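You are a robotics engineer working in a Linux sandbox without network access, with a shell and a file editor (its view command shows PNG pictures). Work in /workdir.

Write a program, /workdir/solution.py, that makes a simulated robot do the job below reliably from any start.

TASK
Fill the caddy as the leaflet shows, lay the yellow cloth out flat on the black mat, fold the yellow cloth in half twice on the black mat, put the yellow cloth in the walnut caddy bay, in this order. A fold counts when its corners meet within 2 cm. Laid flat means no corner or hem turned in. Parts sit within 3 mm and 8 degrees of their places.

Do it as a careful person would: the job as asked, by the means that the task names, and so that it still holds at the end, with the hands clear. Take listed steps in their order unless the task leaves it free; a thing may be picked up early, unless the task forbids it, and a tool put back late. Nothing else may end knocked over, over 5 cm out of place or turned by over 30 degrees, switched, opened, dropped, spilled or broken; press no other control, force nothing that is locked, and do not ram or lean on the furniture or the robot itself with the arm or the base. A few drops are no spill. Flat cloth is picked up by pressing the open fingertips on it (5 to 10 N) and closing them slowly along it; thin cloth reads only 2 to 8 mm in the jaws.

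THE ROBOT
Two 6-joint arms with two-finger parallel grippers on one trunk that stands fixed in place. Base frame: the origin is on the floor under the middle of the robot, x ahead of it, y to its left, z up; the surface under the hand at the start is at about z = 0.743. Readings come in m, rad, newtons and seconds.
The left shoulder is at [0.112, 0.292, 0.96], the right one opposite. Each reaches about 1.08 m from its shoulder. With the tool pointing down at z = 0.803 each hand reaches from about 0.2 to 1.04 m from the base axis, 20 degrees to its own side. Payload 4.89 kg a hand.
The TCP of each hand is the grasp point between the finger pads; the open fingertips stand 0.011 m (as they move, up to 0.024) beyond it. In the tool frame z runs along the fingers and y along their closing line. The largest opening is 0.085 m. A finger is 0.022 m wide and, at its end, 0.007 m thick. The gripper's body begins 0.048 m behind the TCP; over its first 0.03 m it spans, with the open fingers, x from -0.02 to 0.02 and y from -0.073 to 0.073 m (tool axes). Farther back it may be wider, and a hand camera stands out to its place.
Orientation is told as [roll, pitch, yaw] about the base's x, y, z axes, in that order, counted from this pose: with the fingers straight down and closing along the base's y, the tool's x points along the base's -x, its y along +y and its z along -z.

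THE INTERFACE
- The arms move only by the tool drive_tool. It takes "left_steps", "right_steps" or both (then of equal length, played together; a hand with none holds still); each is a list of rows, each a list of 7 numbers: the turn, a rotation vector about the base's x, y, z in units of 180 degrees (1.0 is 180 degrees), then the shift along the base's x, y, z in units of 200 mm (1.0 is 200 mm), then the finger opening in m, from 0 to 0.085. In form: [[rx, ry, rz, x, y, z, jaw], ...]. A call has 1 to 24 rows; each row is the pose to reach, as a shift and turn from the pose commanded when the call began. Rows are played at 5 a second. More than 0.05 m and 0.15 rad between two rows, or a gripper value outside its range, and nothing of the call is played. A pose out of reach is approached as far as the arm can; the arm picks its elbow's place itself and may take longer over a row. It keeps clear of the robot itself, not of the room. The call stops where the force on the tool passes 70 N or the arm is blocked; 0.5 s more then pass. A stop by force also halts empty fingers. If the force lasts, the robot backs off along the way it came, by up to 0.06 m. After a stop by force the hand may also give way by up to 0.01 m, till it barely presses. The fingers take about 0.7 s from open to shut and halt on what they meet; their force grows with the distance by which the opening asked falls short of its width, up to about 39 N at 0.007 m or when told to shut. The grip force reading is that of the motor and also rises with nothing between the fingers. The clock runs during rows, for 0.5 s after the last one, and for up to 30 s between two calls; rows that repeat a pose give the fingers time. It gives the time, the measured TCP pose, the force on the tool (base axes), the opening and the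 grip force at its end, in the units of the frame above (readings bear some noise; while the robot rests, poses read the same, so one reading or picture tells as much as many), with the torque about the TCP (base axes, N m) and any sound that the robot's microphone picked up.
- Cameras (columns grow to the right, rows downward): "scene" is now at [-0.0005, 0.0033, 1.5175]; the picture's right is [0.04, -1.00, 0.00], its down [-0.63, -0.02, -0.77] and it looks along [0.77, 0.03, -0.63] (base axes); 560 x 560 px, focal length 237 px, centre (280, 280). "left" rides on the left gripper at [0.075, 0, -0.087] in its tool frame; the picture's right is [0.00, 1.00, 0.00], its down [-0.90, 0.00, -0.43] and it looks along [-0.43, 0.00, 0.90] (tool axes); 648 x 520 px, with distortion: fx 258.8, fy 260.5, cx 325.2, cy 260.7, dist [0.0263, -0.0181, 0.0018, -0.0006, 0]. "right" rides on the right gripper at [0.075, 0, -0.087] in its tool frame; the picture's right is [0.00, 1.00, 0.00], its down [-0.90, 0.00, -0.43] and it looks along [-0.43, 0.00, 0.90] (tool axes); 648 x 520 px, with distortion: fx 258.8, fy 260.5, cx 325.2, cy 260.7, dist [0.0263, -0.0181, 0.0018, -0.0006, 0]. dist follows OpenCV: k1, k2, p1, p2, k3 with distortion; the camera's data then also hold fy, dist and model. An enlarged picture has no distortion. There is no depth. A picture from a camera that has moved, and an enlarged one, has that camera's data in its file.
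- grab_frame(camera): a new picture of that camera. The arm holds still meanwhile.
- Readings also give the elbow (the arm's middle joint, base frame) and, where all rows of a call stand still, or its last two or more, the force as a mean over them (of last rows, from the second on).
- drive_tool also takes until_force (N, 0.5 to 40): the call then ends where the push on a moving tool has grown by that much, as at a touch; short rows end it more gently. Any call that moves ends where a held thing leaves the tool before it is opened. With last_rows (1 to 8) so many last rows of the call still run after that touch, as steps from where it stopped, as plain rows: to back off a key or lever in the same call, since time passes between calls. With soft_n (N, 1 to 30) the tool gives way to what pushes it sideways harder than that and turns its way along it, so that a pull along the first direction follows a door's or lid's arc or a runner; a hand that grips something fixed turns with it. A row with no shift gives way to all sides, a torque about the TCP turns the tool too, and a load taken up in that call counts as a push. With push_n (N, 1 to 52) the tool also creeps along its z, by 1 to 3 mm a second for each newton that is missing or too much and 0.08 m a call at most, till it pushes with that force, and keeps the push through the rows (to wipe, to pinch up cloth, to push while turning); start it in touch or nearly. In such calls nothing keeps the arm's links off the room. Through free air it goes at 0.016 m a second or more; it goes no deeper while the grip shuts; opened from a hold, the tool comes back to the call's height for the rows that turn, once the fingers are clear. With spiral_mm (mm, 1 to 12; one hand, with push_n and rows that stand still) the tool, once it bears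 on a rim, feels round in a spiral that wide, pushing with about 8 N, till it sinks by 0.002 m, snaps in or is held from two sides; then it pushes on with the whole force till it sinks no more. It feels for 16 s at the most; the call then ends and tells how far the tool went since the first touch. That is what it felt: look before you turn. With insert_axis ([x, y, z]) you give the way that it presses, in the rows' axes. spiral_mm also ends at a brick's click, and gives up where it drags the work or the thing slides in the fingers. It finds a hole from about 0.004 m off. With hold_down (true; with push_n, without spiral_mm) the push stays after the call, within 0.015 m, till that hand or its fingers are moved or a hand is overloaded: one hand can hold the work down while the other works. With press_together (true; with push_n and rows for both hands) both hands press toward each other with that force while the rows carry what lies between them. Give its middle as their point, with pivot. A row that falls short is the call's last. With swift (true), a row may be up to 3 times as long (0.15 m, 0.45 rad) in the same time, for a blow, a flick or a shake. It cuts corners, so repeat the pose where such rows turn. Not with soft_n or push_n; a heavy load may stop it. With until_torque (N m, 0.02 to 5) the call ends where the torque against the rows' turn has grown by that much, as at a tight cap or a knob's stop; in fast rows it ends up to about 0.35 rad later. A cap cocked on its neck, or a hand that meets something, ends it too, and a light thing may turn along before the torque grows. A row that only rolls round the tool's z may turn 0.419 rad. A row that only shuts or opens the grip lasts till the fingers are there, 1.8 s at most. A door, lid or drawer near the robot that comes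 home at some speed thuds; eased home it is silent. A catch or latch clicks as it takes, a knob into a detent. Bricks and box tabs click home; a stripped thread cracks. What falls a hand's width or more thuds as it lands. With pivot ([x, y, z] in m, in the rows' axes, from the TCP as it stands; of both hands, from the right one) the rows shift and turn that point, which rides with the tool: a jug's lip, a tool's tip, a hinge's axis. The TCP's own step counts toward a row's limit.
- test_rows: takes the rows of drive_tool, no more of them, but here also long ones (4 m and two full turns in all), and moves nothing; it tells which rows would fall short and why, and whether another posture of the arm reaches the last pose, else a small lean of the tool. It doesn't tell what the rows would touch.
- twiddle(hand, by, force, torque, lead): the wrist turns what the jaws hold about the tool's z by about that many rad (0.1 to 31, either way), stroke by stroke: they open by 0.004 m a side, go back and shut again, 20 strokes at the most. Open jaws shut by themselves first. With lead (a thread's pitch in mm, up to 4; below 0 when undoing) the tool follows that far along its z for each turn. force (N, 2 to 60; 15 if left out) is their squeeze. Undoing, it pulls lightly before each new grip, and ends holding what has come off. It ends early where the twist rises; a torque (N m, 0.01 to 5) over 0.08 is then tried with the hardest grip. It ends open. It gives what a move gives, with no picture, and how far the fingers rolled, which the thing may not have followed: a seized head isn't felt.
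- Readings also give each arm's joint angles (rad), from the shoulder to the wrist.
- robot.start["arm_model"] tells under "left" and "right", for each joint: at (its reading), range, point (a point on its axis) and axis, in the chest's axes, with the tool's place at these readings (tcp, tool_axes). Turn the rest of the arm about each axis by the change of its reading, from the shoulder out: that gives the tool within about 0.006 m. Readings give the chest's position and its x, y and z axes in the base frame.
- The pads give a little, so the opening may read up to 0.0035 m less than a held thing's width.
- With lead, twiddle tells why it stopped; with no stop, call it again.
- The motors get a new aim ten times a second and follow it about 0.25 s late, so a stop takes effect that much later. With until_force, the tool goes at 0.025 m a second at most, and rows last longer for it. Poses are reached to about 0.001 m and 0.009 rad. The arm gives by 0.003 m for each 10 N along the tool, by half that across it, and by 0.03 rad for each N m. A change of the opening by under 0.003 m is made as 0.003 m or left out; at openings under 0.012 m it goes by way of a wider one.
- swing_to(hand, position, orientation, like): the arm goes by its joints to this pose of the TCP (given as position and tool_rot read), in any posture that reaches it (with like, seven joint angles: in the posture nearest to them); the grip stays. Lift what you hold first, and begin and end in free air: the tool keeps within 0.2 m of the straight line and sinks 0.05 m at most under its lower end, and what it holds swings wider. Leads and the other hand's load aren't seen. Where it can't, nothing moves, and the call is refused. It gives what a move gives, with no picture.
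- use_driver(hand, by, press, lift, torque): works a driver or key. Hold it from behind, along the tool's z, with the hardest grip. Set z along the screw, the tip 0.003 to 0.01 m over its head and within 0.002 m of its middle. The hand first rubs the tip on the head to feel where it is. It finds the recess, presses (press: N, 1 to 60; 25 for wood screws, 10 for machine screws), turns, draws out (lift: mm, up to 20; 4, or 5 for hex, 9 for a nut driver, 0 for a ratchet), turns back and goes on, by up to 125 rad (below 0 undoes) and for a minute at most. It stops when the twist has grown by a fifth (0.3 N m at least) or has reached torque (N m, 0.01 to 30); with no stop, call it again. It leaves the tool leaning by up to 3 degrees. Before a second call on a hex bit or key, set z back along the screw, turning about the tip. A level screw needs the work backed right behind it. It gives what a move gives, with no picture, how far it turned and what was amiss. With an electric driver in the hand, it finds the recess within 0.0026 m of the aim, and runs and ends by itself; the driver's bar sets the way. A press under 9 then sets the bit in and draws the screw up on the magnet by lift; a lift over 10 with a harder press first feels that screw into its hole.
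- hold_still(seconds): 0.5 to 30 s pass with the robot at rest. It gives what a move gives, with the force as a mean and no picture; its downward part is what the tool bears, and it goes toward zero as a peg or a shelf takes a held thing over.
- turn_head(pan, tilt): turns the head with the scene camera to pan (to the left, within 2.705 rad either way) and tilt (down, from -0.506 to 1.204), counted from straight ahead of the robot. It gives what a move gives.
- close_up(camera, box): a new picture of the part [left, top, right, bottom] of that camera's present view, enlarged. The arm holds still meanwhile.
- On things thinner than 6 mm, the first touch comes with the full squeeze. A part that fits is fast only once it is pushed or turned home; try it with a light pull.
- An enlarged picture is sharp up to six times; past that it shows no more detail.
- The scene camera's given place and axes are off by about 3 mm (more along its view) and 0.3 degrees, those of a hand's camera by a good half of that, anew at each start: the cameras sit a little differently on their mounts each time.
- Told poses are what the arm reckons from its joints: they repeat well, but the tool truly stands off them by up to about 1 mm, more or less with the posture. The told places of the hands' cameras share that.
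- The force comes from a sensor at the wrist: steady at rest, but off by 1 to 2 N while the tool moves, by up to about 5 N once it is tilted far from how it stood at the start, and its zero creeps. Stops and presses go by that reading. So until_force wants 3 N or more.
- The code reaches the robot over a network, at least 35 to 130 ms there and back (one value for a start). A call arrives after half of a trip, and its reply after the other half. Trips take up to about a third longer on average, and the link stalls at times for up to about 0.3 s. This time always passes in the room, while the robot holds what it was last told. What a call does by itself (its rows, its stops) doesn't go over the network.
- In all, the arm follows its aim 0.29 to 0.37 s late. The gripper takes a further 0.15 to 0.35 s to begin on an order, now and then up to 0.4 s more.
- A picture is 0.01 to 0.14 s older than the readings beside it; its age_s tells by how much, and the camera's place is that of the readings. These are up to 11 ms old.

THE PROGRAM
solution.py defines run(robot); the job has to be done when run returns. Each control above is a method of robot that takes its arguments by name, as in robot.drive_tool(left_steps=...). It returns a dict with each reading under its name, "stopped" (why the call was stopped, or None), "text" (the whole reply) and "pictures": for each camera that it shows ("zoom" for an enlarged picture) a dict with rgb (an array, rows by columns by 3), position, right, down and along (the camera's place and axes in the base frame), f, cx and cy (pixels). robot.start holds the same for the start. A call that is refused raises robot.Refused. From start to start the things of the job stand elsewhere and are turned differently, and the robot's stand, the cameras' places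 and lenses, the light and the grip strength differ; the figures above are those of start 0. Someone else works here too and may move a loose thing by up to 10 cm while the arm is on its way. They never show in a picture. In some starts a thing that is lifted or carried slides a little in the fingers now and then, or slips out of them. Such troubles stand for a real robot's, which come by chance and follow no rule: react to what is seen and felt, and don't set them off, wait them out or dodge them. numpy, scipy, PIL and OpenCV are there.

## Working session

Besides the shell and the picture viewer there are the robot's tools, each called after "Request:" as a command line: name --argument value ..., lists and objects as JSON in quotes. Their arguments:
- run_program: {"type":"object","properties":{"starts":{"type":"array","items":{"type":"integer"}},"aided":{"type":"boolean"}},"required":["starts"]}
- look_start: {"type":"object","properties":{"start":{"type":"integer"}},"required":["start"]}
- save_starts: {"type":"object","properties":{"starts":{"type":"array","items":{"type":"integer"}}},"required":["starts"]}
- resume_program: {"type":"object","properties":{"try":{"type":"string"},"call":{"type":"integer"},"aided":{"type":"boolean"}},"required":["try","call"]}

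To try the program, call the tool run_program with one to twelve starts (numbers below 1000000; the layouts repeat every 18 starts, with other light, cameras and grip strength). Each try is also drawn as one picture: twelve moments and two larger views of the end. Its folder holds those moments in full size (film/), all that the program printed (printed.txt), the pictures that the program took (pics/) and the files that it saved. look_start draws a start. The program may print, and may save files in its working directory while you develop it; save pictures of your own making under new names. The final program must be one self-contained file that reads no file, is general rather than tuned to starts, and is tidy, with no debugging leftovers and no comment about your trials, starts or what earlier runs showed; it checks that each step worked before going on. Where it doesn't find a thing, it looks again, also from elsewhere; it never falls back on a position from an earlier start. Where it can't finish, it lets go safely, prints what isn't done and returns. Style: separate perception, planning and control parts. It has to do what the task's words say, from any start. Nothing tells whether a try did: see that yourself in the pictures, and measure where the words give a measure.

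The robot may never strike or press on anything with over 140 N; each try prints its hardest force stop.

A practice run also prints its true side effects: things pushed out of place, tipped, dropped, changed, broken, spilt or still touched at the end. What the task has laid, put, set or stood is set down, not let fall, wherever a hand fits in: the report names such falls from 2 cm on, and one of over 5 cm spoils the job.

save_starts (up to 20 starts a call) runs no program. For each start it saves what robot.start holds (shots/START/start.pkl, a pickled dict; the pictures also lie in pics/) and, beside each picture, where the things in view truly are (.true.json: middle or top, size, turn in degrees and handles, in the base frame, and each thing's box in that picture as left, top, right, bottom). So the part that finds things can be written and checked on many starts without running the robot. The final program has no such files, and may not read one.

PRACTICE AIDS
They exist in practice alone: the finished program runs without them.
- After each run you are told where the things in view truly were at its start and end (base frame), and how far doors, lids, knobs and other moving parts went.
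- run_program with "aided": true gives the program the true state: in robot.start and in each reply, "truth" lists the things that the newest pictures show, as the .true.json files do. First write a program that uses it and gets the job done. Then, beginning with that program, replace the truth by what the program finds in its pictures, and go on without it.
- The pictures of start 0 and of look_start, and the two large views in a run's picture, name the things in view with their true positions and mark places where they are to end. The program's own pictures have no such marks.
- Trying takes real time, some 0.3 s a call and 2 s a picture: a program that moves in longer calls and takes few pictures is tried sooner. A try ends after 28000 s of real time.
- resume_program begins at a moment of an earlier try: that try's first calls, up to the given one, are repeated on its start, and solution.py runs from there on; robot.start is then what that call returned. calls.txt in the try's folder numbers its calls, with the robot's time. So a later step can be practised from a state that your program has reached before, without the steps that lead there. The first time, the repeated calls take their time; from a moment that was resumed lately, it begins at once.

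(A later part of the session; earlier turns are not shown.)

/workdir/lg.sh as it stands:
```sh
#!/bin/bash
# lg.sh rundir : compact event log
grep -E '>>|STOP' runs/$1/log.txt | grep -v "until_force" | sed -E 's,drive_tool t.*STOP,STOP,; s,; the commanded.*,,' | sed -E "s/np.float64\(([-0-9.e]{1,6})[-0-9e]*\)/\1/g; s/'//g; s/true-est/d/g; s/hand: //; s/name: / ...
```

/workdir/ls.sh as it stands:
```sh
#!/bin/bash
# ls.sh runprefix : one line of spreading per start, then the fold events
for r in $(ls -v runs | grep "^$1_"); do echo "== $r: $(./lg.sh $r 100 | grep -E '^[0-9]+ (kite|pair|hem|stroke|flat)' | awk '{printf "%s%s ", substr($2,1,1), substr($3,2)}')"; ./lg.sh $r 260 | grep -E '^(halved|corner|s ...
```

```bash
cd /workdir; python3 pl.py 071; ./ls.sh 071 | cut -c1-230
```

```text
071_start111 [S0@35:10] oil:l oil:rh soap:l soap:rh<LEFT@104 r14/16>[S12@133:9] soap:NONE[S13@175:9] soap:r(2.82) soap:rh<push> soap:rh cork:l cork:rh<push> pen:l pen:rh applicator:l<slid><slid> applicator:rh[S42@376:6] applicator:rh<push> wax:l wax:rh<slid> wax:rh filler:rh filler:l filler:rh filler:l<LEFT@541 r15/18>[S68@570:2] filler:rh<push> filler:rh<push> FILLED@622 t=1132.5 {}
071_start116 [S0@35:10] oil:rh soap:l soap:rh cork:l cork:rh pen:l pen:rh applicator:l[S23@199:6] applicator:l applicator:rh wax:l wax:rh filler:rh<push> filler:rh filler:l filler:rh<push> FILLED@357 t=643.0 {}
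071_start117 [S0@35:10] oil:l oil:rh soap:l soap:rh cork:l(1.2) cork:rh pen:l pen:rh applicator:l applicator:rh<push> wax:l wax:rh filler:l filler:rh filler:l filler:rh filler:l filler:rh<slid> filler:rh filler:rh filler:rh filler:rh filler:rh filler:rh filler:rh filler:rh filler:rh filler:rh filler:rh filler:rh
071_start121 [S0@35:10] oil:l oil:rh soap:l soap:rh<push> soap:rh cork:l cork:rh<LEFT@177 r5/19>[S22@206:8] cork:rh<slid> cork:rh pen:l pen:rh<push> applicator:l applicator:rh wax:l wax:rh filler:l filler:rh filler:l filler:rh<LEFT@438 r12/16>[S59@467:3] filler:rh filler:l filler:rh FILLED@525 t=897.5 {}
== 071_start111: k.17 k.22 p.37 p.55 p.84 p.83 p.67 s.82 s.99 f.01 k.26 p.24 p.61 p.51 s.86 s.99 f.0 p.27 k.31 p.43 p.4 p.42 p.41 p.36 k.35 p.48 p.6 s.8 s.01 f.01 
85 flat 1.01 [] {gaps: [3, 4, 4, 4]} @ 766
halved {outer: [[133, 151], [132, -147]], tops: [[132, 150], [136, -150]], true: [[131, -147], [133, -146], [132, 151], [129, 147]], @: 777}
corner {at: ([133., 146.]), true: [[126, 53], [129, 52], [133, 146], [129, 142]]} @ 793
stack {top: [73, 72], outer: ([75., 78.]), tips: [[73, 68], [62, 76]], true: [[64, 75], [72, 64], [75, 69], [70, 65]]}
86 folded 0.25 [] {stack: (([150., 151.]), 0.97, 0.014)} spread 14: 2,177,11 10,166,7 13,171,1 8,167,2 @ 802
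plough {w: 0.0097}
stack {top: [68, 68], outer: ([78., 77.]), tips: [[76, 66], [63, 76]], true: [[65, 74], [67, 62], [78, 67], [74, 67]]}
87 folded 0.26 [] {stack: (([154., 153.]), 0.95, 0.017)} spread 15: -10,-241,12 -6,-253,8 4,-247,4 0,-247,5 @ 812
stack {top: False, outer: ([73., 52.]), tips: [[103, 49], [101, 50]], true: [[43, 77], [48, 64], [51, 67], [51, 68]]}
88 folded 0.27 [] {stack: (([192., 155.]), 0.78, inf)} spread 14: 30,-223,9 34,-236,9 37,-233,4 37,-232,5 @ 824
95 flat 1 [] {gaps: [3, 5, 7, 4]} @ 922
halved {outer: [[136, 147], [137, -149]], tops: [[137, 148], [132, -156]], true: [[132, -150], [133, 147], [130, 145], [132, -146]], @: 933}
corner {at: ([137., 141.]), true: [[121, 48], [137, 140], [134, 137], [123, 49]]} @ 949
stack {top: [78, 62], outer: ([77., 74.]), tips: [[76, 62], [67, 74]], true: [[75, 59], [77, 62], [75, 60], [70, 74]]}
96 folded 0.25 [] {stack: (([153., 150.]), 0.97, 0.017)} spread 16: 15,162,3 17,165,1 15,163,2 9,177,4 @ 958
stack {top: [75, 68], outer: ([78., 74.]), tips: [[77, 59], [67, 76]], true: [[72, 65], [78, 60], [76, 58], [70, 74]]}
97 folded 0.26 [] {stack: (([154., 150.]), 0.97, 0.019)} spread 17: 11,170,3 17,165,1 15,163,2 8,179,2 @ 969
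stack {top: [75, 70], outer: ([78., 74.]), tips: [[77, 59], [66, 75]], true: [[72, 67], [78, 60], [76, 58], [69, 74]]}
98 folded 0.26 [] {stack: (([153., 150.]), 0.97, 0.02)} spread 17: 11,172,3 17,165,1 15,163,2 8,179,2 @ 980
stack {top: [76, 70], outer: ([77., 74.]), tips: [[76, 59], [66, 76]], true: [[73, 65], [78, 60], [77, 58], [69, 74]]}
99 folded 0.26 [] {stack: (([153., 150.]), 0.98, 0.02)} spread 18: 12,170,3 17,165,1 16,163,2 8,179,2 @ 991
112 flat 1.01 [] {gaps: [4, 3, 7, 7]} @ 1173
halved {outer: [[133, 153], [140, -147]], tops: [[134, 154], [143, -146]], true: [[134, 148], [132, 152], [129, -140], [115, -140]], @: 1184}
corner {at: ([136., 146.]), true: [[135, 144], [136, 142], [118, 53], [121, 53]]} @ 1200
stack {top: [66, 69], outer: ([76., 76.]), tips: [[75, 66], [73, 69]], true: [[74, 68], [76, 66], [57, 74], [65, 62]]}
113 folded 0.26 [] {stack: (([151., 155.]), 0.97, 0.012)} spread 21: 15,169,1 17,167,1 -2,175,1 6,163,6 @ 1209
plough {w: 0.0027}
stack {top: [72, 63], outer: ([74., 76.]), tips: [[75, 70], [72, 73]], true: [[72, 73], [75, 70], [59, 73], [69, 55]]}
114 folded 0.25 [] {stack: (([148., 151.]), 0.96, 0.014)} spread 21: 8,-261,4 11,-264,4 -5,-260,6 4,-279,6 @ 1219
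stack {top: [73, 61], outer: ([86., 70.]), tips: [[74, 67], [71, 70]], true: [[72, 67], [75, 66], [59, 67], [71, 51]]}
115 folded 0.25 [] {stack: (([150., 149.]), 0.97, 0.016)} spread 20: 32,-219,4 35,-220,4 19,-219,5 31,-235,6 @ 1231
stack {top: [73, 60], outer: ([84., 70.]), tips: [[74, 68], [71, 71]], true: [[72, 67], [75, 66], [59, 67], [70, 51]]}
116 folded 0.25 [] {stack: (([150., 149.]), 0.97, 0.015)} spread 19: 32,-219,4 35,-220,4 19,-219,5 30,-235,6 @ 1241
stack {top: [74, 56], outer: ([84., 70.]), tips: [[75, 68], [74, 69]], true: [[72, 67], [75, 65], [60, 67], [70, 51]]}
117 folded 0.25 [] {stack: (([150., 149.]), 0.97, 0.017)} spread 19: 31,-219,4 34,-221,4 19,-220,5 30,-235,6 @ 1251
== 071_start116: k.22 k.28 k.36 k.33 p.44 p.49 s.81 s.86 h.85 s.82 s.91 s.01 h.02 s.82 s.92 h.91 s.82 h.82 h.8 h.78 h.76 s.76 s.84 s.02 f.03 
72 flat 1.03 [] {gaps: [4, 5, 5, 5]} @ 732
halved {outer: [[135, 150], [133, -151]], tops: [[135, 152], [135, -150]], true: [[128, -148], [132, -149], [130, 147], [131, 146]], @: 744}
corner {at: ([133., 144.]), true: [[126, 51], [129, 51], [131, 142], [132, 138]]} @ 760
stack {top: [75, 70], outer: ([76., 75.]), tips: [[73, 66], [63, 76]], true: [[65, 73], [71, 66], [75, 69], [75, 66]]}
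73 folded 0.26 [] {stack: (([149., 154.]), 0.99, 0.014)} spread 12: 97,174,5 103,167,16 107,170,6 107,167,7 @ 769
plough {w: 0.0048}
stack {top: [72, 59], outer: ([77., 74.]), tips: [[76, 70], [74, 71]], true: [[66, 73], [68, 58], [76, 71], [76, 69]]}
74 folded 0.26 [] {stack: (([150., 153.]), 0.98, 0.016)} spread 16: -7,-239,9 -4,-254,14 3,-240,9 3,-242,10 @ 779
75 folded 0.07 [] {stack: None} spread 147: -118,-334,9 -156,-297,240 -34,-215,33 -36,-219,3 @ 792
== 071_start117: 
== 071_start121: k.18 k.29 p.38 p.61 s.72 s.8 h.8 h.78 h.74 h.74 p.71 p.7 s.81 s.92 s.96 s.99 h.99 k.2 k.2 k.21 k.22 k.26 k.28 k.28 k.25 k.29 k.28 k.28 k.28 k.19 k.21 k.21 k.24 k.25 k.33 k.28 k.29 k.23 k.37 k.31 k.36 k.3 k.26 k.24
script {step: 0, stopped: stopped in row 8 (left hand): the held thing left the tool
```

```bash
cd /workdir; grep -n "slid': np.True\|slid': True" runs/071_start117/log.txt | head; n=$(grep -n "slid': np.True\|slid': True" runs/071_start117/log.txt | head -1 | cut -d: -f1); sed -n "$((n-6)),$((n+50))p" runs/071_start117/log.txt | sed -E "s/np.float64\(([-0-9.e]{1,6})[-0-9e]*\)/\1/g; s/ real [0-9.]+//; s/'//g" | cut -c1-230
```

```text
505:>> inhand {'share': 0.7789487242698669, 'd': array([-1.0469,  0.3916,  3.5861]), 'tilt': np.float64(6.3917005927211825), 'slid': np.True_}
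#383 drive_tool t=682.8 {} | right n=4 [0.7809, -0.0146, 0.7905] [0.01, -0.002, 1.053] w=0.0127 g=27.6 F=[-0.8, -1.0, 0.8]
#384 drive_tool t=684.0 {} | right n=2 [0.7809, -0.0146, 0.8146] [0.01, -0.002, 1.053] w=0.0127 g=27.9 F=[-0.7, -0.5, -0.3]
#385 drive_tool t=688.4 {} | right n=17 [0.8801, -0.3939, 0.8432] [0.017, -0.005, 1.568] w=0.0127 g=28.3 F=[-1.2, -1.0, 0.0]
#386 close_up t=None {camera: right, box: [235, 237, 410, 377]}
>> 53 carried filler stick {hand: right, stopped: None} w 0.0127 true-est [0.1 0.1 0.3] tilt 1 yaw -90.0 (est 90) 
#387 close_up t=None {camera: right, box: [208, 209, 437, 392]}
>> inhand {share: 0.7789487242698669, d: array([-1.0469,  0.3916,  3.5861]), tilt: 6.3917, slid: np.True_}
#388 drive_tool t=693.3 {} | right n=17 [0.7826, -0.0184, 0.8431] [0.016, -0.114, 1.566] w=0.0127 g=27.8 F=[-0.9, -1.3, 0.3]
#389 drive_tool t=695.4 {until_force: 5} | right n=2 [0.7824, -0.0185, 0.8155] [0.016, -0.114, 1.566] w=0.0127 g=28.2 F=[-0.4, -1.2, 1.1]
#390 close_up t=None {camera: right, box: [234, 232, 414, 377]}
>> 54 carried filler stick {hand: right, stopped: None} w 0.0127 true-est [ 1.3 -2.1  3.3] tilt 6 yaw -90.0 (est 90) 
#391 close_up t=None {camera: right, box: [204, 200, 443, 392]}
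>> inhand {share: 0.7965912818908691, d: array([-0.483 , -0.4008,  0.744 ]), tilt: 0.5764, slid: False}
#392 drive_tool t=697.2 {until_force: 4} | right n=1 [0.7827, -0.0184, 0.7984] [0.016, -0.114, 1.566] w=0.0127 g=28.6 F=[-0.9, -1.6, 1.3]
#393 drive_tool t=699.8 {until_force: 3.5} | right n=15 [0.7826, -0.0186, 0.7908] [0.016, -0.114, 1.566] w=0.0127 g=28.2 F=[-0.6, -0.8, 1.3] STOP stopped in row 10 (right hand): the force on the tool changed by as much as was aske
#394 drive_tool t=701.6 {} | right n=3 [0.7826, -0.0186, 0.7909] [0.016, -0.114, 1.566] w=0.0208 g=0.0 F=[-0.6, -1.2, 0.8]
#395 drive_tool t=703.0 {} | right n=3 [0.7826, -0.0187, 0.84] [0.016, -0.114, 1.566] w=0.0208 g=0.0 F=[-0.7, -0.5, 0.1]
#396 close_up t=None {camera: right, box: [252, 198, 394, 313]}
>> 55 put filler stick {hand: right} w 0.0208 true-est [0.2 1.  0. ] tilt 0 yaw -90.0 (est 90) goal true-est [-0.1  0.8  0. ] tilt 0 yaw -90.0 (est 90)
#397 drive_tool t=706.9 {} | right n=15 [0.4794, -0.4991, 1.0596] [0.007, -0.001, 0.002] w=0.0208 g=0.0 F=[-1.1, -0.7, -0.2]
#398 close_up t=None {camera: scene, box: [288, 219, 434, 365]}
>> plan {name: filler stick, plan: (right, True, 0.12, 0.029)}
#399 drive_tool t=714.3 {} | right n=16 [0.7814, -0.0145, 0.8431] [0.004, 0.0, -0.006] w=0.0288 g=0.0 F=[-0.6, -0.8, 0.3]
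#400 drive_tool t=715.7 {} | right n=3 [0.7814, -0.0147, 0.8431] [0.004, 0.0, -0.006] w=0.0288 g=0.1 F=[-1.0, -0.8, 0.2]
#401 close_up t=None {camera: right, box: [255, 206, 389, 314]}
>> 56 close filler stick up [ 0.7816 -0.012   0.769 ] 410 1.19 0.7 true-est [ 0.4 -2.   0. ] tilt 0 yaw -90.0 (est 95)
#402 drive_tool t=717.6 {} | right n=2 [0.7811, -0.0119, 0.8284] [0.004, 0.002, 0.082] w=0.0288 g=0.0 F=[-0.8, -0.4, 0.9]
#403 drive_tool t=720.1 {until_force: 5} | right n=2 [0.7813, -0.0115, 0.7907] [0.004, 0.002, 0.082] w=0.0288 g=0.0 F=[-0.9, -0.5, 0.9]
#404 drive_tool t=721.3 {} | right n=2 [0.7813, -0.0128, 0.7906] [-0.005, 0.002, 0.082] w=0.0288 g=0.0 F=[-0.9, -0.3, 0.6]
#405 drive_tool t=722.5 {} | right n=2 [0.7822, -0.0115, 0.7916] [0.002, -0.005, 0.082] w=0.0288 g=0.0 F=[-0.4, -0.9, 0.0]
#406 drive_tool t=723.6 {} | right n=2 [0.781, -0.0116, 0.7907] [0.002, 0.003, 0.082] w=0.0288 g=0.0 F=[-0.6, -0.7, 0.6]
#407 drive_tool t=725.6 {} | right n=4 [0.7814, -0.0125, 0.7906] [0.002, 0.003, 0.082] w=0.0127 g=28.6 F=[-0.7, -0.3, 0.9]
#408 drive_tool t=726.8 {} | right n=2 [0.7812, -0.0123, 0.8149] [0.002, 0.003, 0.082] w=0.0127 g=29.0 F=[-1.1, -0.6, -0.1]
#409 drive_tool t=730.9 {} | right n=15 [0.8216, -0.3902, 0.8432] [-0.001, 0.007, -0.004] w=0.0127 g=28.1 F=[-1.4, -0.4, 0.0]
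#410 close_up t=None {camera: right, box: [235, 238, 410, 378]}
>> 57 carried filler stick {hand: right, stopped: None} w 0.0127 true-est [ 0.2 -0.8  0.4] tilt 0 yaw -90.0 (est 90) 
#411 close_up t=None {camera: right, box: [209, 210, 436, 393]}
>> inhand {share: 0.7642812728881836, d: array([-1.4432,  0.3008,  1.6764]), tilt: 0.7974, slid: False}
>> caddy {shift: array([ 4.7115, -7.9311,  0.    ])}
#412 drive_tool t=733.1 {until_force: 4} | right n=2 [0.8249, -0.3995, 0.8252] [-0.002, 0.007, -0.014] w=0.0127 g=29.2 F=[-0.7, -0.7, 0.3]
#413 drive_tool t=734.3 {} | right n=2 [0.8249, -0.3995, 0.8255] [0.009, -0.002, -0.014] w=0.0127 g=28.8 F=[-1.3, -0.5, 0.7]
#414 drive_tool t=738.3 {until_force: 4} | right n=16 [0.8251, -0.3992, 0.8007] [0.009, -0.002, -0.014] w=0.0127 g=28.9 F=[-0.8, -0.9, 0.6]
>> touch {rest: array([ 0.1734,  0.3085, -4.9004])}
#415 drive_tool t=739.6 {} | right n=3 [0.8251, -0.3993, 0.8229] [0.009, -0.002, -0.014] w=0.0127 g=28.9 F=[-0.5, -0.5, -0.7]
#416 drive_tool t=744.0 {} | right n=16 [0.7819, -0.0154, 0.8409] [0.006, 0.0, -0.015] w=0.0127 g=28.6 F=[-0.5, -1.3, 0.1]
#417 drive_tool t=746.1 {until_force: 5} | right n=2 [0.7816, -0.0148, 0.8128] [0.006, 0.0, -0.015] w=0.0127 g=28.8 F=[-0.6, -1.0, -0.2]
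#418 close_up t=None {camera: right, box: [236, 238, 410, 378]}
>> 58 carried filler stick {hand: right, stopped: None} w 0.0127 true-est [ 1.1 -0.6 -0.2] tilt 0 yaw -91.0 (est 89) 
#419 close_up t=None {camera: right, box: [209, 210, 437, 393]}
>> inhand {share: 0.8061224222183228, d: array([-3.9459, -0.258 ,  4.5956]), tilt: 2.1631, slid: False}
#420 drive_tool t=747.9 {until_force: 4} | right n=1 [0.7817, -0.0145, 0.7959] [0.006, 0.0, -0.015] w=0.0127 g=28.9 F=[-0.6, -0.7, 0.3]
#421 drive_tool t=749.9 {until_force: 3.5} | right n=15 [0.7818, -0.0148, 0.7907] [0.006, 0.0, -0.015] w=0.0127 g=28.5 F=[-1.0, -0.9, 0.9] STOP stopped in row 7 (right hand): the force on the tool changed by as much as was asked; 
#422 drive_tool t=751.7 {} | right n=3 [0.7818, -0.0148, 0.7907] [0.006, 0.0, -0.015] w=0.0208 g=0.1 F=[-1.0, -0.9, 0.1]
#423 drive_tool t=753.1 {} | right n=3 [0.7819, -0.0151, 0.8388] [0.006, 0.0, -0.015] w=0.0208 g=0.0 F=[-0.9, -0.6, 0.1]
#424 close_up t=None {camera: right, box: [256, 208, 392, 317]}
>> 59 put filler stick {hand: right} w 0.0208 true-est [ 0.8 -0.7  0. ] tilt 0 yaw -91.0 (est 89) goal true-est [ 0.9 -0.2  0. ] tilt 0 yaw -91.0 (est 89)
#425 drive_tool t=757.2 {} | right n=15 [0.4792, -0.5, 1.0596] [0.003, 0.0, -0.007] w=0.0208 g=0.0 F=[-0.6, -1.0, 0.3]
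```

```bash
cd /workdir; sed -n 106,260p src/b2_see.py; ls runs/071_start117/pics | grep -n "398\|397\|399"; ls runs/071_start117/pics | wc -l
```

```text
def find_mat(view):
    """The black mat: a square that is not teal, framed by teal."""
    grid = Grid((0.1, -0.8), (1.4, 0.8), 0.005)
    teal = grid.rectify(view, table_colour(view), MAT_Z)
    red, blue, _ = colours(view)
    grey = grid.rectify(view, 1 - ramp(np.hypot(red, blue), 0.1, 0.2), MAT_Z)
    size = (MAT_SIDE, MAT_SIDE)
    score, pose = best_match(grid, [(teal, border_boxes(size, 0.02, 1.0) + border_boxes(size, -0.02, -1.0)),
                                    (grey, [((0, 0), size, 0.5)])], np.radians(np.arange(-44, 45, 2)))
    return pose if score > 0.8 else None


def find_caddy(view):
    """The walnut caddy: a brown rectangle with dark holes at one end."""
    grid = Grid((0.1, -0.9), (1.4, 0.8), 0.004)
    red, blue, bright = colours(view)
    brown = ramp(red, 0.05, 0.13) * ramp(blue, -0.55, -0.4)
    shade = np.log(cv2.GaussianBlur(bright, (0, 0), view.focal[0] * 0.015) + 4) - np.log(bright + 4)
    holes = [(hole.centre, np.resize(hole.size, 2) * 0.8, 1 / len(HOLES)) for hole in HOLES]
    frame = border_boxes(CADDY_SIZE, 0.02, -0.5) + border_boxes(CADDY_SIZE, -0.02, 0.5) + [((0, 0), CADDY_SIZE, 0.5)]
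    layers = [(grid.rectify(view, brown, CADDY_Z), frame), (grid.rectify(view, np.clip(shade, -0.5, 0.5), CADDY_Z), holes)]
    _, coarse = best_match(grid, layers, np.radians(np.arange(-180, 180, 10)))
    score, pose = best_match(grid, layers, bearing(coarse.axes[:, 0]) + np.radians(np.arange(-8, 8.1, 1)))
    return pose if score > 0.65 else None


def find_leaflet(view, mat):
    """The leaflet's stand, by the line where its sheet meets the table behind the mat."""
    grid = Grid(mat.p[:2] + (0.1, -0.55), mat.p[:2] + (0.6, 0.45), 0.004)
    teal = grid.rectify(view, table_colour(view), TABLE_Z)
    front, width = -LEAFLET_SIZE[0] / 2, LEAFLET_SIZE[1]
    boxes = [((front - 0.012, 0), (0.02, width), 1.0), ((front + 0.02, 0), (0.035, width), -1.0),
             ((front + 0.012, width / 2 + 0.03), (0.02, 0.04), 0.2), ((front + 0.012, -width / 2 - 0.03), (0.02, 0.04), 0.2)]
    score, pose = best_match(grid, [(teal, boxes)], np.radians(np.arange(-30, 31, 2)))
    return pose if score > 0.7 else None


def mat_outline(mat, eye):
    """The mat's outline as seen from eye: its lower edge on the sides that face the eye."""
    points, normals = rim((0, 0), (MAT_SIDE, MAT_SIDE), MAT_Z, 0.008, margin=0.025)
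    facing = np.sum((mat.to_local(eye) - points) * normals, axis=1) > 0
    points[facing, 2] = TABLE_Z
    return points, normals


def caddy_outline(holes):
    """The rims of the bay and of these holes."""
    rims = [rim(BAY_CENTRE, BAY_SIZE, CADDY_Z, 0.012, margin=0.01)]
    rims += [rim(hole.centre, hole.size, CADDY_Z, 0.003) for hole in holes]
    return np.concatenate([r[0] for r in rims]), np.concatenate([r[1] for r in rims])


def nudge(values):
    """The small change of pose given by three shifts and a rotation vector."""
    return Pose(np.array(values[:3], float), turn(values[3:6]))


def slid(pose, values):
    """The pose shifted in x and y and turned about the vertical."""
    return Pose(pose.p + (values[0], values[1], 0.0), turn_z(values[2]) @ pose.axes)


def best_slide(outlines, reach=0.03, step=0.0015):
    """The level shift that lays these (view, points, outward normals) outlines best on dark-to-light edges."""
    shifts = Grid.around((0, 0), reach, step).points(0.0).reshape(-1, 1, 3)
    score = 0.0
    for view, points, normals in outlines:
        logs = np.log(cv2.GaussianBlur(view.rgb.mean(2, dtype=np.float32), (0, 0), 1.0) + 8.0)
        inner, outer = (view.project(points + shifts + side * step * normals) for side in (-1, 1))
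        rise = np.clip(sample(logs, outer) - sample(logs, inner), -0.3, 0.3)
        score = score + np.mean(rise * view.shows(inner, 2) * view.shows(outer, 2), axis=1)
    return shifts[np.argmax(score), 0]


def first_fit(sightings, things):
    """Rough poses of the things as the hands' cameras see them, and the turn of the scene camera that agrees."""
    def outlines(poses, cameras, names):
        return [(view, poses[name].to_base(points), normals @ poses[name].axes.T)
                for view, name, points, normals in sightings if view.camera in cameras and name in names]

    things = {name: pose.shifted(best_slide(outlines(things, HANDS, [name]))) for name, pose in things.items()}
    scene = outlines(things, ["scene"], things)
    camera, middle = scene[0][0].pose, scene[0][1].mean(0)
    swing = turn_between(unit(camera.to_local(middle + best_slide(scene))), unit(camera.to_local(middle)))
    return things, {"scene": [0, 0, 0, *Rotation.from_matrix(swing).as_rotvec()], LEFT: [0] * 6, RIGHT: [0] * 6}


def adjust(sightings, things, cameras, reaches=(0.005, 0.003, 0.0015, 0.0015)):
    """Fits the level poses of things, and the mounting errors of cameras, to the edges in the pictures.

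    sightings: (view, name of a thing, outline points, their normals); cameras: a first guess of each one's error.
    Returns the things' poses, the cameras' errors, and for each sighting the share of its points that lie on an edge.
    """
    names = list(things)
    spread = np.concatenate([[0.02, 0.02, 0.1]] * len(names)
                            + [[0.003, 0.003, 0.005] + [0.005] * 3 if c == "scene" else [0.0015] * 3 + [0.003] * 3
                               for c in cameras])

    def unpack(x):
        x = x * spread
        poses = {name: slid(things[name], x[3 * i:3 * i + 3]) for i, name in enumerate(names)}
        return poses, {c: nudge(x[3 * len(names) + 6 * i:][:6]) for i, c in enumerate(cameras)}

    def misses(x, edges):
        poses, errors = unpack(x)
        return [np.sum((view.corrected(errors).project(poses[name].to_base(points)) - found) * directions, axis=1) / scale
                for view, name, points, found, directions, scale, _ in edges]

    x = np.concatenate([np.zeros(3 * len(names)), *cameras.values()]) / spread
    for reach in reaches:
        poses, errors = unpack(x)
        edges = []
        for view, name, points, normals in sightings:
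            pixels, directions, scale = picture_normals(view.corrected(errors), poses[name].to_base(points),
                                                        normals @ poses[name].axes.T)
            seen = view.shows(pixels, margin=8)
            offsets, steep = steepest_step(view.rgb.mean(2, dtype=np.float32), pixels, directions,
                                           np.clip(reach * scale, 2.0, 40.0), rising=True)
            good = seen & (steep > 1.0)
            edges.append((view, name, points[good], (pixels + offsets[:, None] * directions)[good],
                          directions[good], scale[good], seen.sum()))
        noise = max(reach / 6, 0.0003)

        def residuals(x):
            scaled = np.concatenate(misses(x, edges)) / noise
            return np.concatenate([np.sign(scaled) * np.sqrt(np.log1p(scaled ** 2)), x])

        x = optimize.least_squares(residuals, x, max_nfev=25).x
    shares = [np.sum(np.abs(miss) < 0.001) / max(edge[-1], 1) for miss, edge in zip(misses(x, edges), edges)]
    return (*unpack(x), shares)


def refind_caddy(view, caddy, holes):
    """The caddy by the rims of its bay and of these empty holes; None where they aren't seen near their places."""
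    points, normals = caddy_outline(holes)
    shift = best_slide([(view, caddy.to_base(points), normals @ caddy.axes.T)], reach=0.0075, step=0.001)
    poses, _, shares = adjust([(view, "caddy", points, normals)], {"caddy": caddy.shifted(shift)}, {}, (0.003, 0.0015, 0.001))
    return poses["caddy"] if shares[0] > 0.5 else None


def silhouette(view, pose, pieces, grow=0):
    """The picture mask of convex pieces at a pose."""
    mask = np.zeros(view.rgb.shape[:2], np.uint8)
    for piece in pieces:
        hull = cv2.convexHull(np.clip(view.project(pose.to_base(piece)), -4000, 4000).astype(np.float32))
        cv2.fillConvexPoly(mask, np.round(hull * 8).astype(np.int32), 1, shift=3)
    return cv2.dilate(mask, np.ones((2 * grow + 1,) * 2, np.uint8)) if grow else mask


def own_hand_mask(view, tool, jaw):
    """Where a hand's camera sees that hand."""
    base = slab(0.041, [(-0.066, -0.045, 0.045), (-0.095, -0.06, 0.06)])
    return silhouette(view, tool, finger_pieces(jaw) + [base], grow=int(0.025 * view.focal[0]))
364
```

```bash
cd /workdir; cat > cut.sh <<'EOF'
#!/bin/bash
# cut.sh run from to : calls in a range
awk -v a=$2 -v b=$3 '/^#/{n=substr($1,2)+0} n>=a&&n<=b' runs/$1/log.txt | sed -E "s/np.float64\(([-0-9.e]{1,6})[-0-9e]*\)/\1/g; s/ real [0-9.]+//; s/'//g; s/drive_tool //; s/stopped in //; s/the force on the tool changed by as much as was aske.*/force/; s/, /,/g; s/ \{\}//; s/right/R/g; s/left/L/g" | grep -v close_up | cut -c1-${4:-200}
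EOF
chmod +x cut.sh; ./cut.sh 071_start116 769 800 220
```

```text
>> match {score: 0.59}
>> stack {top: [75.0,70.0],outer: array([76.,75.]),tips: [[73.0,66.0],[63.0,76.0]],true: [[65.0,73.0],[71.0,66.0],[75.0,69.0],[75.0,66.0]]}
>> 73 folded 0.26 [] {stack: (array([149.,154.]),0.99,0.014)} spread 12: 97,174,5 103,167,16 107,170,6 107,167,7 @ 769
#770 t=1569.4 | R n=17 [0.5447,-0.0003,0.7708] [0.04,0.0,0.005] w=0.0415 g=0.2 F=[-0.9,-1.1,0.9] EXTRA {stops so far: 1,the hardest at 70 N}
#771 t=1574.0 {push_n: 8} | R n=19 [0.5453,0.0201,0.7699] [0.037,-0.004,0.009] w=0.0048 g=6.3 F=[-1.9,-6.7,7.3] EXTRA {stops so far: 1,the hardest at 70 N}
>> plough {w: 0.0048}
#772 t=1579.4 | R n=23 [0.4495,-0.2042,0.8276] [0.004,0.01,0.0] w=0.0024 g=25.2 F=[-1.6,-0.6,-0.1] EXTRA {stops so far: 1,the hardest at 70 N}
#773 t=1583.8 | R n=18 [0.45,-0.4057,0.7837] [0.004,0.01,0.0] w=0.0024 g=25.5 F=[-0.7,-0.8,0.7] EXTRA {stops so far: 1,the hardest at 70 N}
#774 t=1585.4 | R n=4 [0.4503,-0.4226,0.7836] [0.003,0.003,0.0] w=0.0324 g=0.1 F=[-1.6,-0.6,0.1] EXTRA {stops so far: 1,the hardest at 70 N}
#775 t=1587.3 | R n=6 [0.4498,-0.4222,0.8858] [0.003,0.003,0.0] w=0.0324 g=0.0 F=[-0.9,-0.9,0.4] EXTRA {stops so far: 1,the hardest at 70 N}
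#776 t=1590.9 | R n=14 [0.4845,-0.3222,1.0099] [0.136,0.004,1.573] w=0.0852 g=0.1 F=[-1.4,-1.6,0.2] EXTRA {stops so far: 1,the hardest at 70 N}
#778 t=1592.8 | R n=5 [0.4146,-0.3227,1.0101] [-0.124,0.003,1.571] w=0.0847 g=0.1 F=[-0.7,-1.1,0.6] EXTRA {stops so far: 1,the hardest at 70 N}
>> match {score: 0.59}
>> stack {top: [72.0,59.0],outer: array([77.,74.]),tips: [[76.0,70.0],[74.0,71.0]],true: [[66.0,73.0],[68.0,58.0],[76.0,71.0],[76.0,69.0]]}
>> 74 folded 0.26 [] {stack: (array([150.,153.]),0.98,0.016)} spread 16: -7,-239,9 -4,-254,14 3,-240,9 3,-242,10 @ 779
#780 t=1600.7 | R n=23 [0.4909,-0.3069,0.8078] [0.005,0.002,-0.915] w=0.0 g=20.7 F=[-1.3,-1.0,0.6] EXTRA {stops so far: 1,the hardest at 70 N}
#781 t=1602.0 | R n=3 [0.4909,-0.3067,0.7775] [0.005,0.002,-0.913] w=0.0 g=20.9 F=[-1.0,-1.0,0.7] EXTRA {stops so far: 1,the hardest at 70 N}
#782 t=1603.6 {push_n: 5} | R n=4 [0.4912,-0.3068,0.7725] [0.005,0.002,-0.913] w=0.0 g=21.1 F=[-1.3,-1.2,0.4] EXTRA {stops so far: 1,the hardest at 70 N}
#783 t=1605.0 {until_force: 20} | R n=1 [0.4919,-0.3078,0.7756] [0.004,0.002,-0.913] w=0.0005 g=25.2 F=[-2.2,-1.2,5.4] STOP row 1 (R hand): force
>> leg {F: S2,5}
#784 t=1606.3 {until_force: 20} | R n=3 [0.5035,-0.3005,0.7753] [0.004,0.002,-0.913] w=0.0005 g=25.0 F=[-3.6,-2.6,9.3] EXTRA {stops so far: 1,the hardest at 70 N}
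>> leg {F: 4,9}
#785 t=1607.9 {push_n: 5} | R n=4 [0.5038,-0.3001,0.7758] [0.004,0.001,-0.914] w=0.0005 g=24.5 F=[-2.2,-1.8,4.1] EXTRA {stops so far: 1,the hardest at 70 N}
#786 t=1609.3 {until_force: 20} | R n=3 [0.5147,-0.2907,0.7755] [0.004,0.002,-0.913] w=0.0005 g=25.1 F=[-2.5,-2.4,6.3] EXTRA {stops so far: 1,the hardest at 70 N}
>> leg {F: 3,6}
#787 t=1610.6 {until_force: 20} | R n=3 [0.526,-0.2813,0.7758] [0.004,0.002,-0.913] w=0.0005 g=25.0 F=[-2.9,-2.5,6.0] EXTRA {stops so far: 1,the hardest at 70 N}
>> leg {F: 3,6}
#788 t=1612.0 | R n=3 [0.5257,-0.2814,0.8627] [0.007,0.002,-0.915] w=0.0012 g=24.0 F=[-1.7,-1.4,-0.1] EXTRA {stops so far: 1,the hardest at 70 N}
#789 t=1617.2 | R n=22 [0.4856,-0.3231,1.0099] [0.131,0.002,1.574] w=0.0852 g=0.1 F=[-1.5,-1.1,-0.4] EXTRA {stops so far: 1,the hardest at 70 N}
#791 t=1619.1 | R n=5 [0.4153,-0.323,1.0105] [-0.129,0.005,1.573] w=0.0852 g=0.1 F=[-0.9,-0.5,0.7] EXTRA {stops so far: 1,the hardest at 70 N}
>> 75 folded 0.07 [] {stack: None} spread 147: -118,-334,9 -156,-297,240 -34,-215,33 -36,-219,3 @ 792
#793 t=1623.6 | R n=14 [0.4791,-0.4998,1.0597] [0.0,0.005,0.003] w=0.0852 g=0.0 F=[-1.5,-1.0,0.4] EXTRA {stops so far: 1,the hardest at 70 N}
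#795 t=1627.3 | R n=14 [0.514,-0.4867,1.1084] [-0.133,0.007,1.572] w=0.0852 g=0.0 F=[-1.0,-1.0,0.2] EXTRA {stops so far: 1,the hardest at 70 N}
#797 t=1629.2 | R n=5 [0.6097,-0.4865,1.1085] [0.131,0.003,1.571] w=0.0852 g=0.1 F=[-1.4,-1.0,-0.5] EXTRA {stops so far: 1,the hardest at 70 N}
#799 t=1632.6 | R n=8 [0.4825,-0.3383,1.1083] [0.129,0.003,1.571] w=0.0852 g=0.0 F=[-1.3,-1.3,0.3] EXTRA {stops so far: 1,the hardest at 70 N}
```

```bash
cd /workdir; ./cut.sh 071_start111 802 825 200; ls runs/071_start111/v*.png | wc -l;  ls runs/071_start116/v*.png | tail -3
```

```text
>> match {score: 0.56}
>> stack {top: [73.0,72.0],outer: array([75.,78.]),tips: [[73.0,68.0],[62.0,76.0]],true: [[64.0,75.0],[72.0,64.0],[75.0,69.0],[70.0,65.0]]}
>> 86 folded 0.25 [] {stack: (array([150.,151.]),0.97,0.014)} spread 14: 2,177,11 10,166,7 13,171,1 8,167,2 @ 802
#803 t=1550.8 | R n=17 [0.6005,0.0519,0.7703] [0.044,0.0,0.009] w=0.0425 g=0.1 F=[-0.9,-0.2,0.7]
#804 t=1555.4 {push_n: 8} | R n=19 [0.6015,0.072,0.7688] [0.042,0.0,0.012] w=0.0097 g=28.2 F=[1.0,-5.8,7.9]
>> plough {w: 0.0097}
#805 t=1560.3 | R n=21 [0.6004,-0.1538,0.8274] [-0.003,0.004,-0.005] w=0.0027 g=5.9 F=[-0.4,-0.2,-0.2]
#806 t=1564.6 | R n=18 [0.5998,-0.3552,0.7829] [-0.002,0.004,-0.005] w=0.0027 g=5.8 F=[-0.2,0.1,0.5]
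#807 t=1566.1 | R n=4 [0.5999,-0.3719,0.7828] [-0.002,0.004,-0.005] w=0.032 g=0.1 F=[-1.1,-0.2,-0.1]
#808 t=1567.9 | R n=6 [0.5996,-0.372,0.8853] [-0.002,0.002,-0.005] w=0.032 g=0.0 F=[-0.8,-0.6,-0.3]
#809 t=1571.5 | R n=14 [0.5648,-0.271,1.0094] [-0.131,0.004,1.564] w=0.085 g=0.1 F=[-0.2,-0.7,-0.3]
#811 t=1573.2 | R n=5 [0.6346,-0.2708,1.009] [0.132,0.004,1.566] w=0.085 g=0.0 F=[-1.1,0.2,0.8]
>> match {score: 0.65}
>> stack {top: [68.0,68.0],outer: array([78.,77.]),tips: [[76.0,66.0],[63.0,76.0]],true: [[65.0,74.0],[67.0,62.0],[78.0,67.0],[74.0,67.0]]}
>> 87 folded 0.26 [] {stack: (array([154.,153.]),0.95,0.017)} spread 15: -10,-241,12 -6,-253,8 4,-247,4 0,-247,5 @ 812
#813 t=1578.1 | R n=8 [0.6367,-0.2521,0.8072] [0.0,0.002,2.08] w=0.0 g=26.5 F=[-0.8,-0.6,0.7]
#814 t=1579.4 | R n=3 [0.6369,-0.2526,0.7771] [0.0,0.002,2.079] w=0.0 g=26.7 F=[-0.6,-0.7,0.7]
#815 t=1580.9 {push_n: 5} | R n=4 [0.6368,-0.2524,0.7727] [-0.002,0.002,2.079] w=0.0 g=26.8 F=[-1.2,-0.4,4.6]
#816 t=1581.8 {until_force: 20} | R n=1 [0.6381,-0.2536,0.7726] [-0.002,0.0,2.079] w=0.0 g=26.8 F=[-1.7,0.7,5.5]
>> leg {F: 1,5}
#817 t=1583.1 {until_force: 20} | R n=3 [0.6507,-0.2466,0.7725] [0.0,0.002,2.079] w=0.0 g=26.8 F=[-1.9,-1.3,5.1]
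>> leg {F: 2,5}
#818 t=1584.4 {until_force: 20} | R n=3 [0.6638,-0.2396,0.7728] [0.0,0.002,2.079] w=0.0 g=26.2 F=[-2.6,-1.5,6.2]
>> leg {F: 3,6}
#819 t=1585.6 {until_force: 20} | R n=3 [0.6769,-0.2328,0.7726] [0.002,0.002,2.079] w=0.0 g=26.6 F=[-3.0,-1.9,6.4]
>> leg {F: 3,6}
#820 t=1586.9 | R n=3 [0.6768,-0.2323,0.8621] [-0.002,0.002,2.079] w=0.0 g=26.3 F=[-0.3,-0.3,-0.6]
#821 t=1589.2 | R n=8 [0.6359,-0.2723,1.0102] [0.135,-0.003,1.574] w=0.0846 g=0.1 F=[-1.2,-0.3,0.8]
#823 t=1591.1 | R n=5 [0.5659,-0.2727,1.01] [-0.124,-0.002,1.574] w=0.0846 g=0.0 F=[-0.4,-1.3,0.1]
>> match {score: 0.3}
>> stack {top: False,outer: array([73.,52.]),tips: [[103.0,49.0],[101.0,50.0]],true: [[43.0,77.0],[48.0,64.0],[51.0,67.0],[51.0,68.0]]}
>> 88 folded 0.27 [] {stack: (array([192.,155.]),0.78,inf)} spread 14: 30,-223,9 34,-236,9 37,-233,4 37,-232,5 @ 824
#825 t=1596.2 | R n=14 [0.4801,-0.5003,1.0594] [0.005,0.0,-0.002] w=0.0846 g=0.0 F=[-0.5,-0.6,0.0]
45
runs/071_start116/v026.png
runs/071_start116/v027.png
runs/071_start116/v028.png
```

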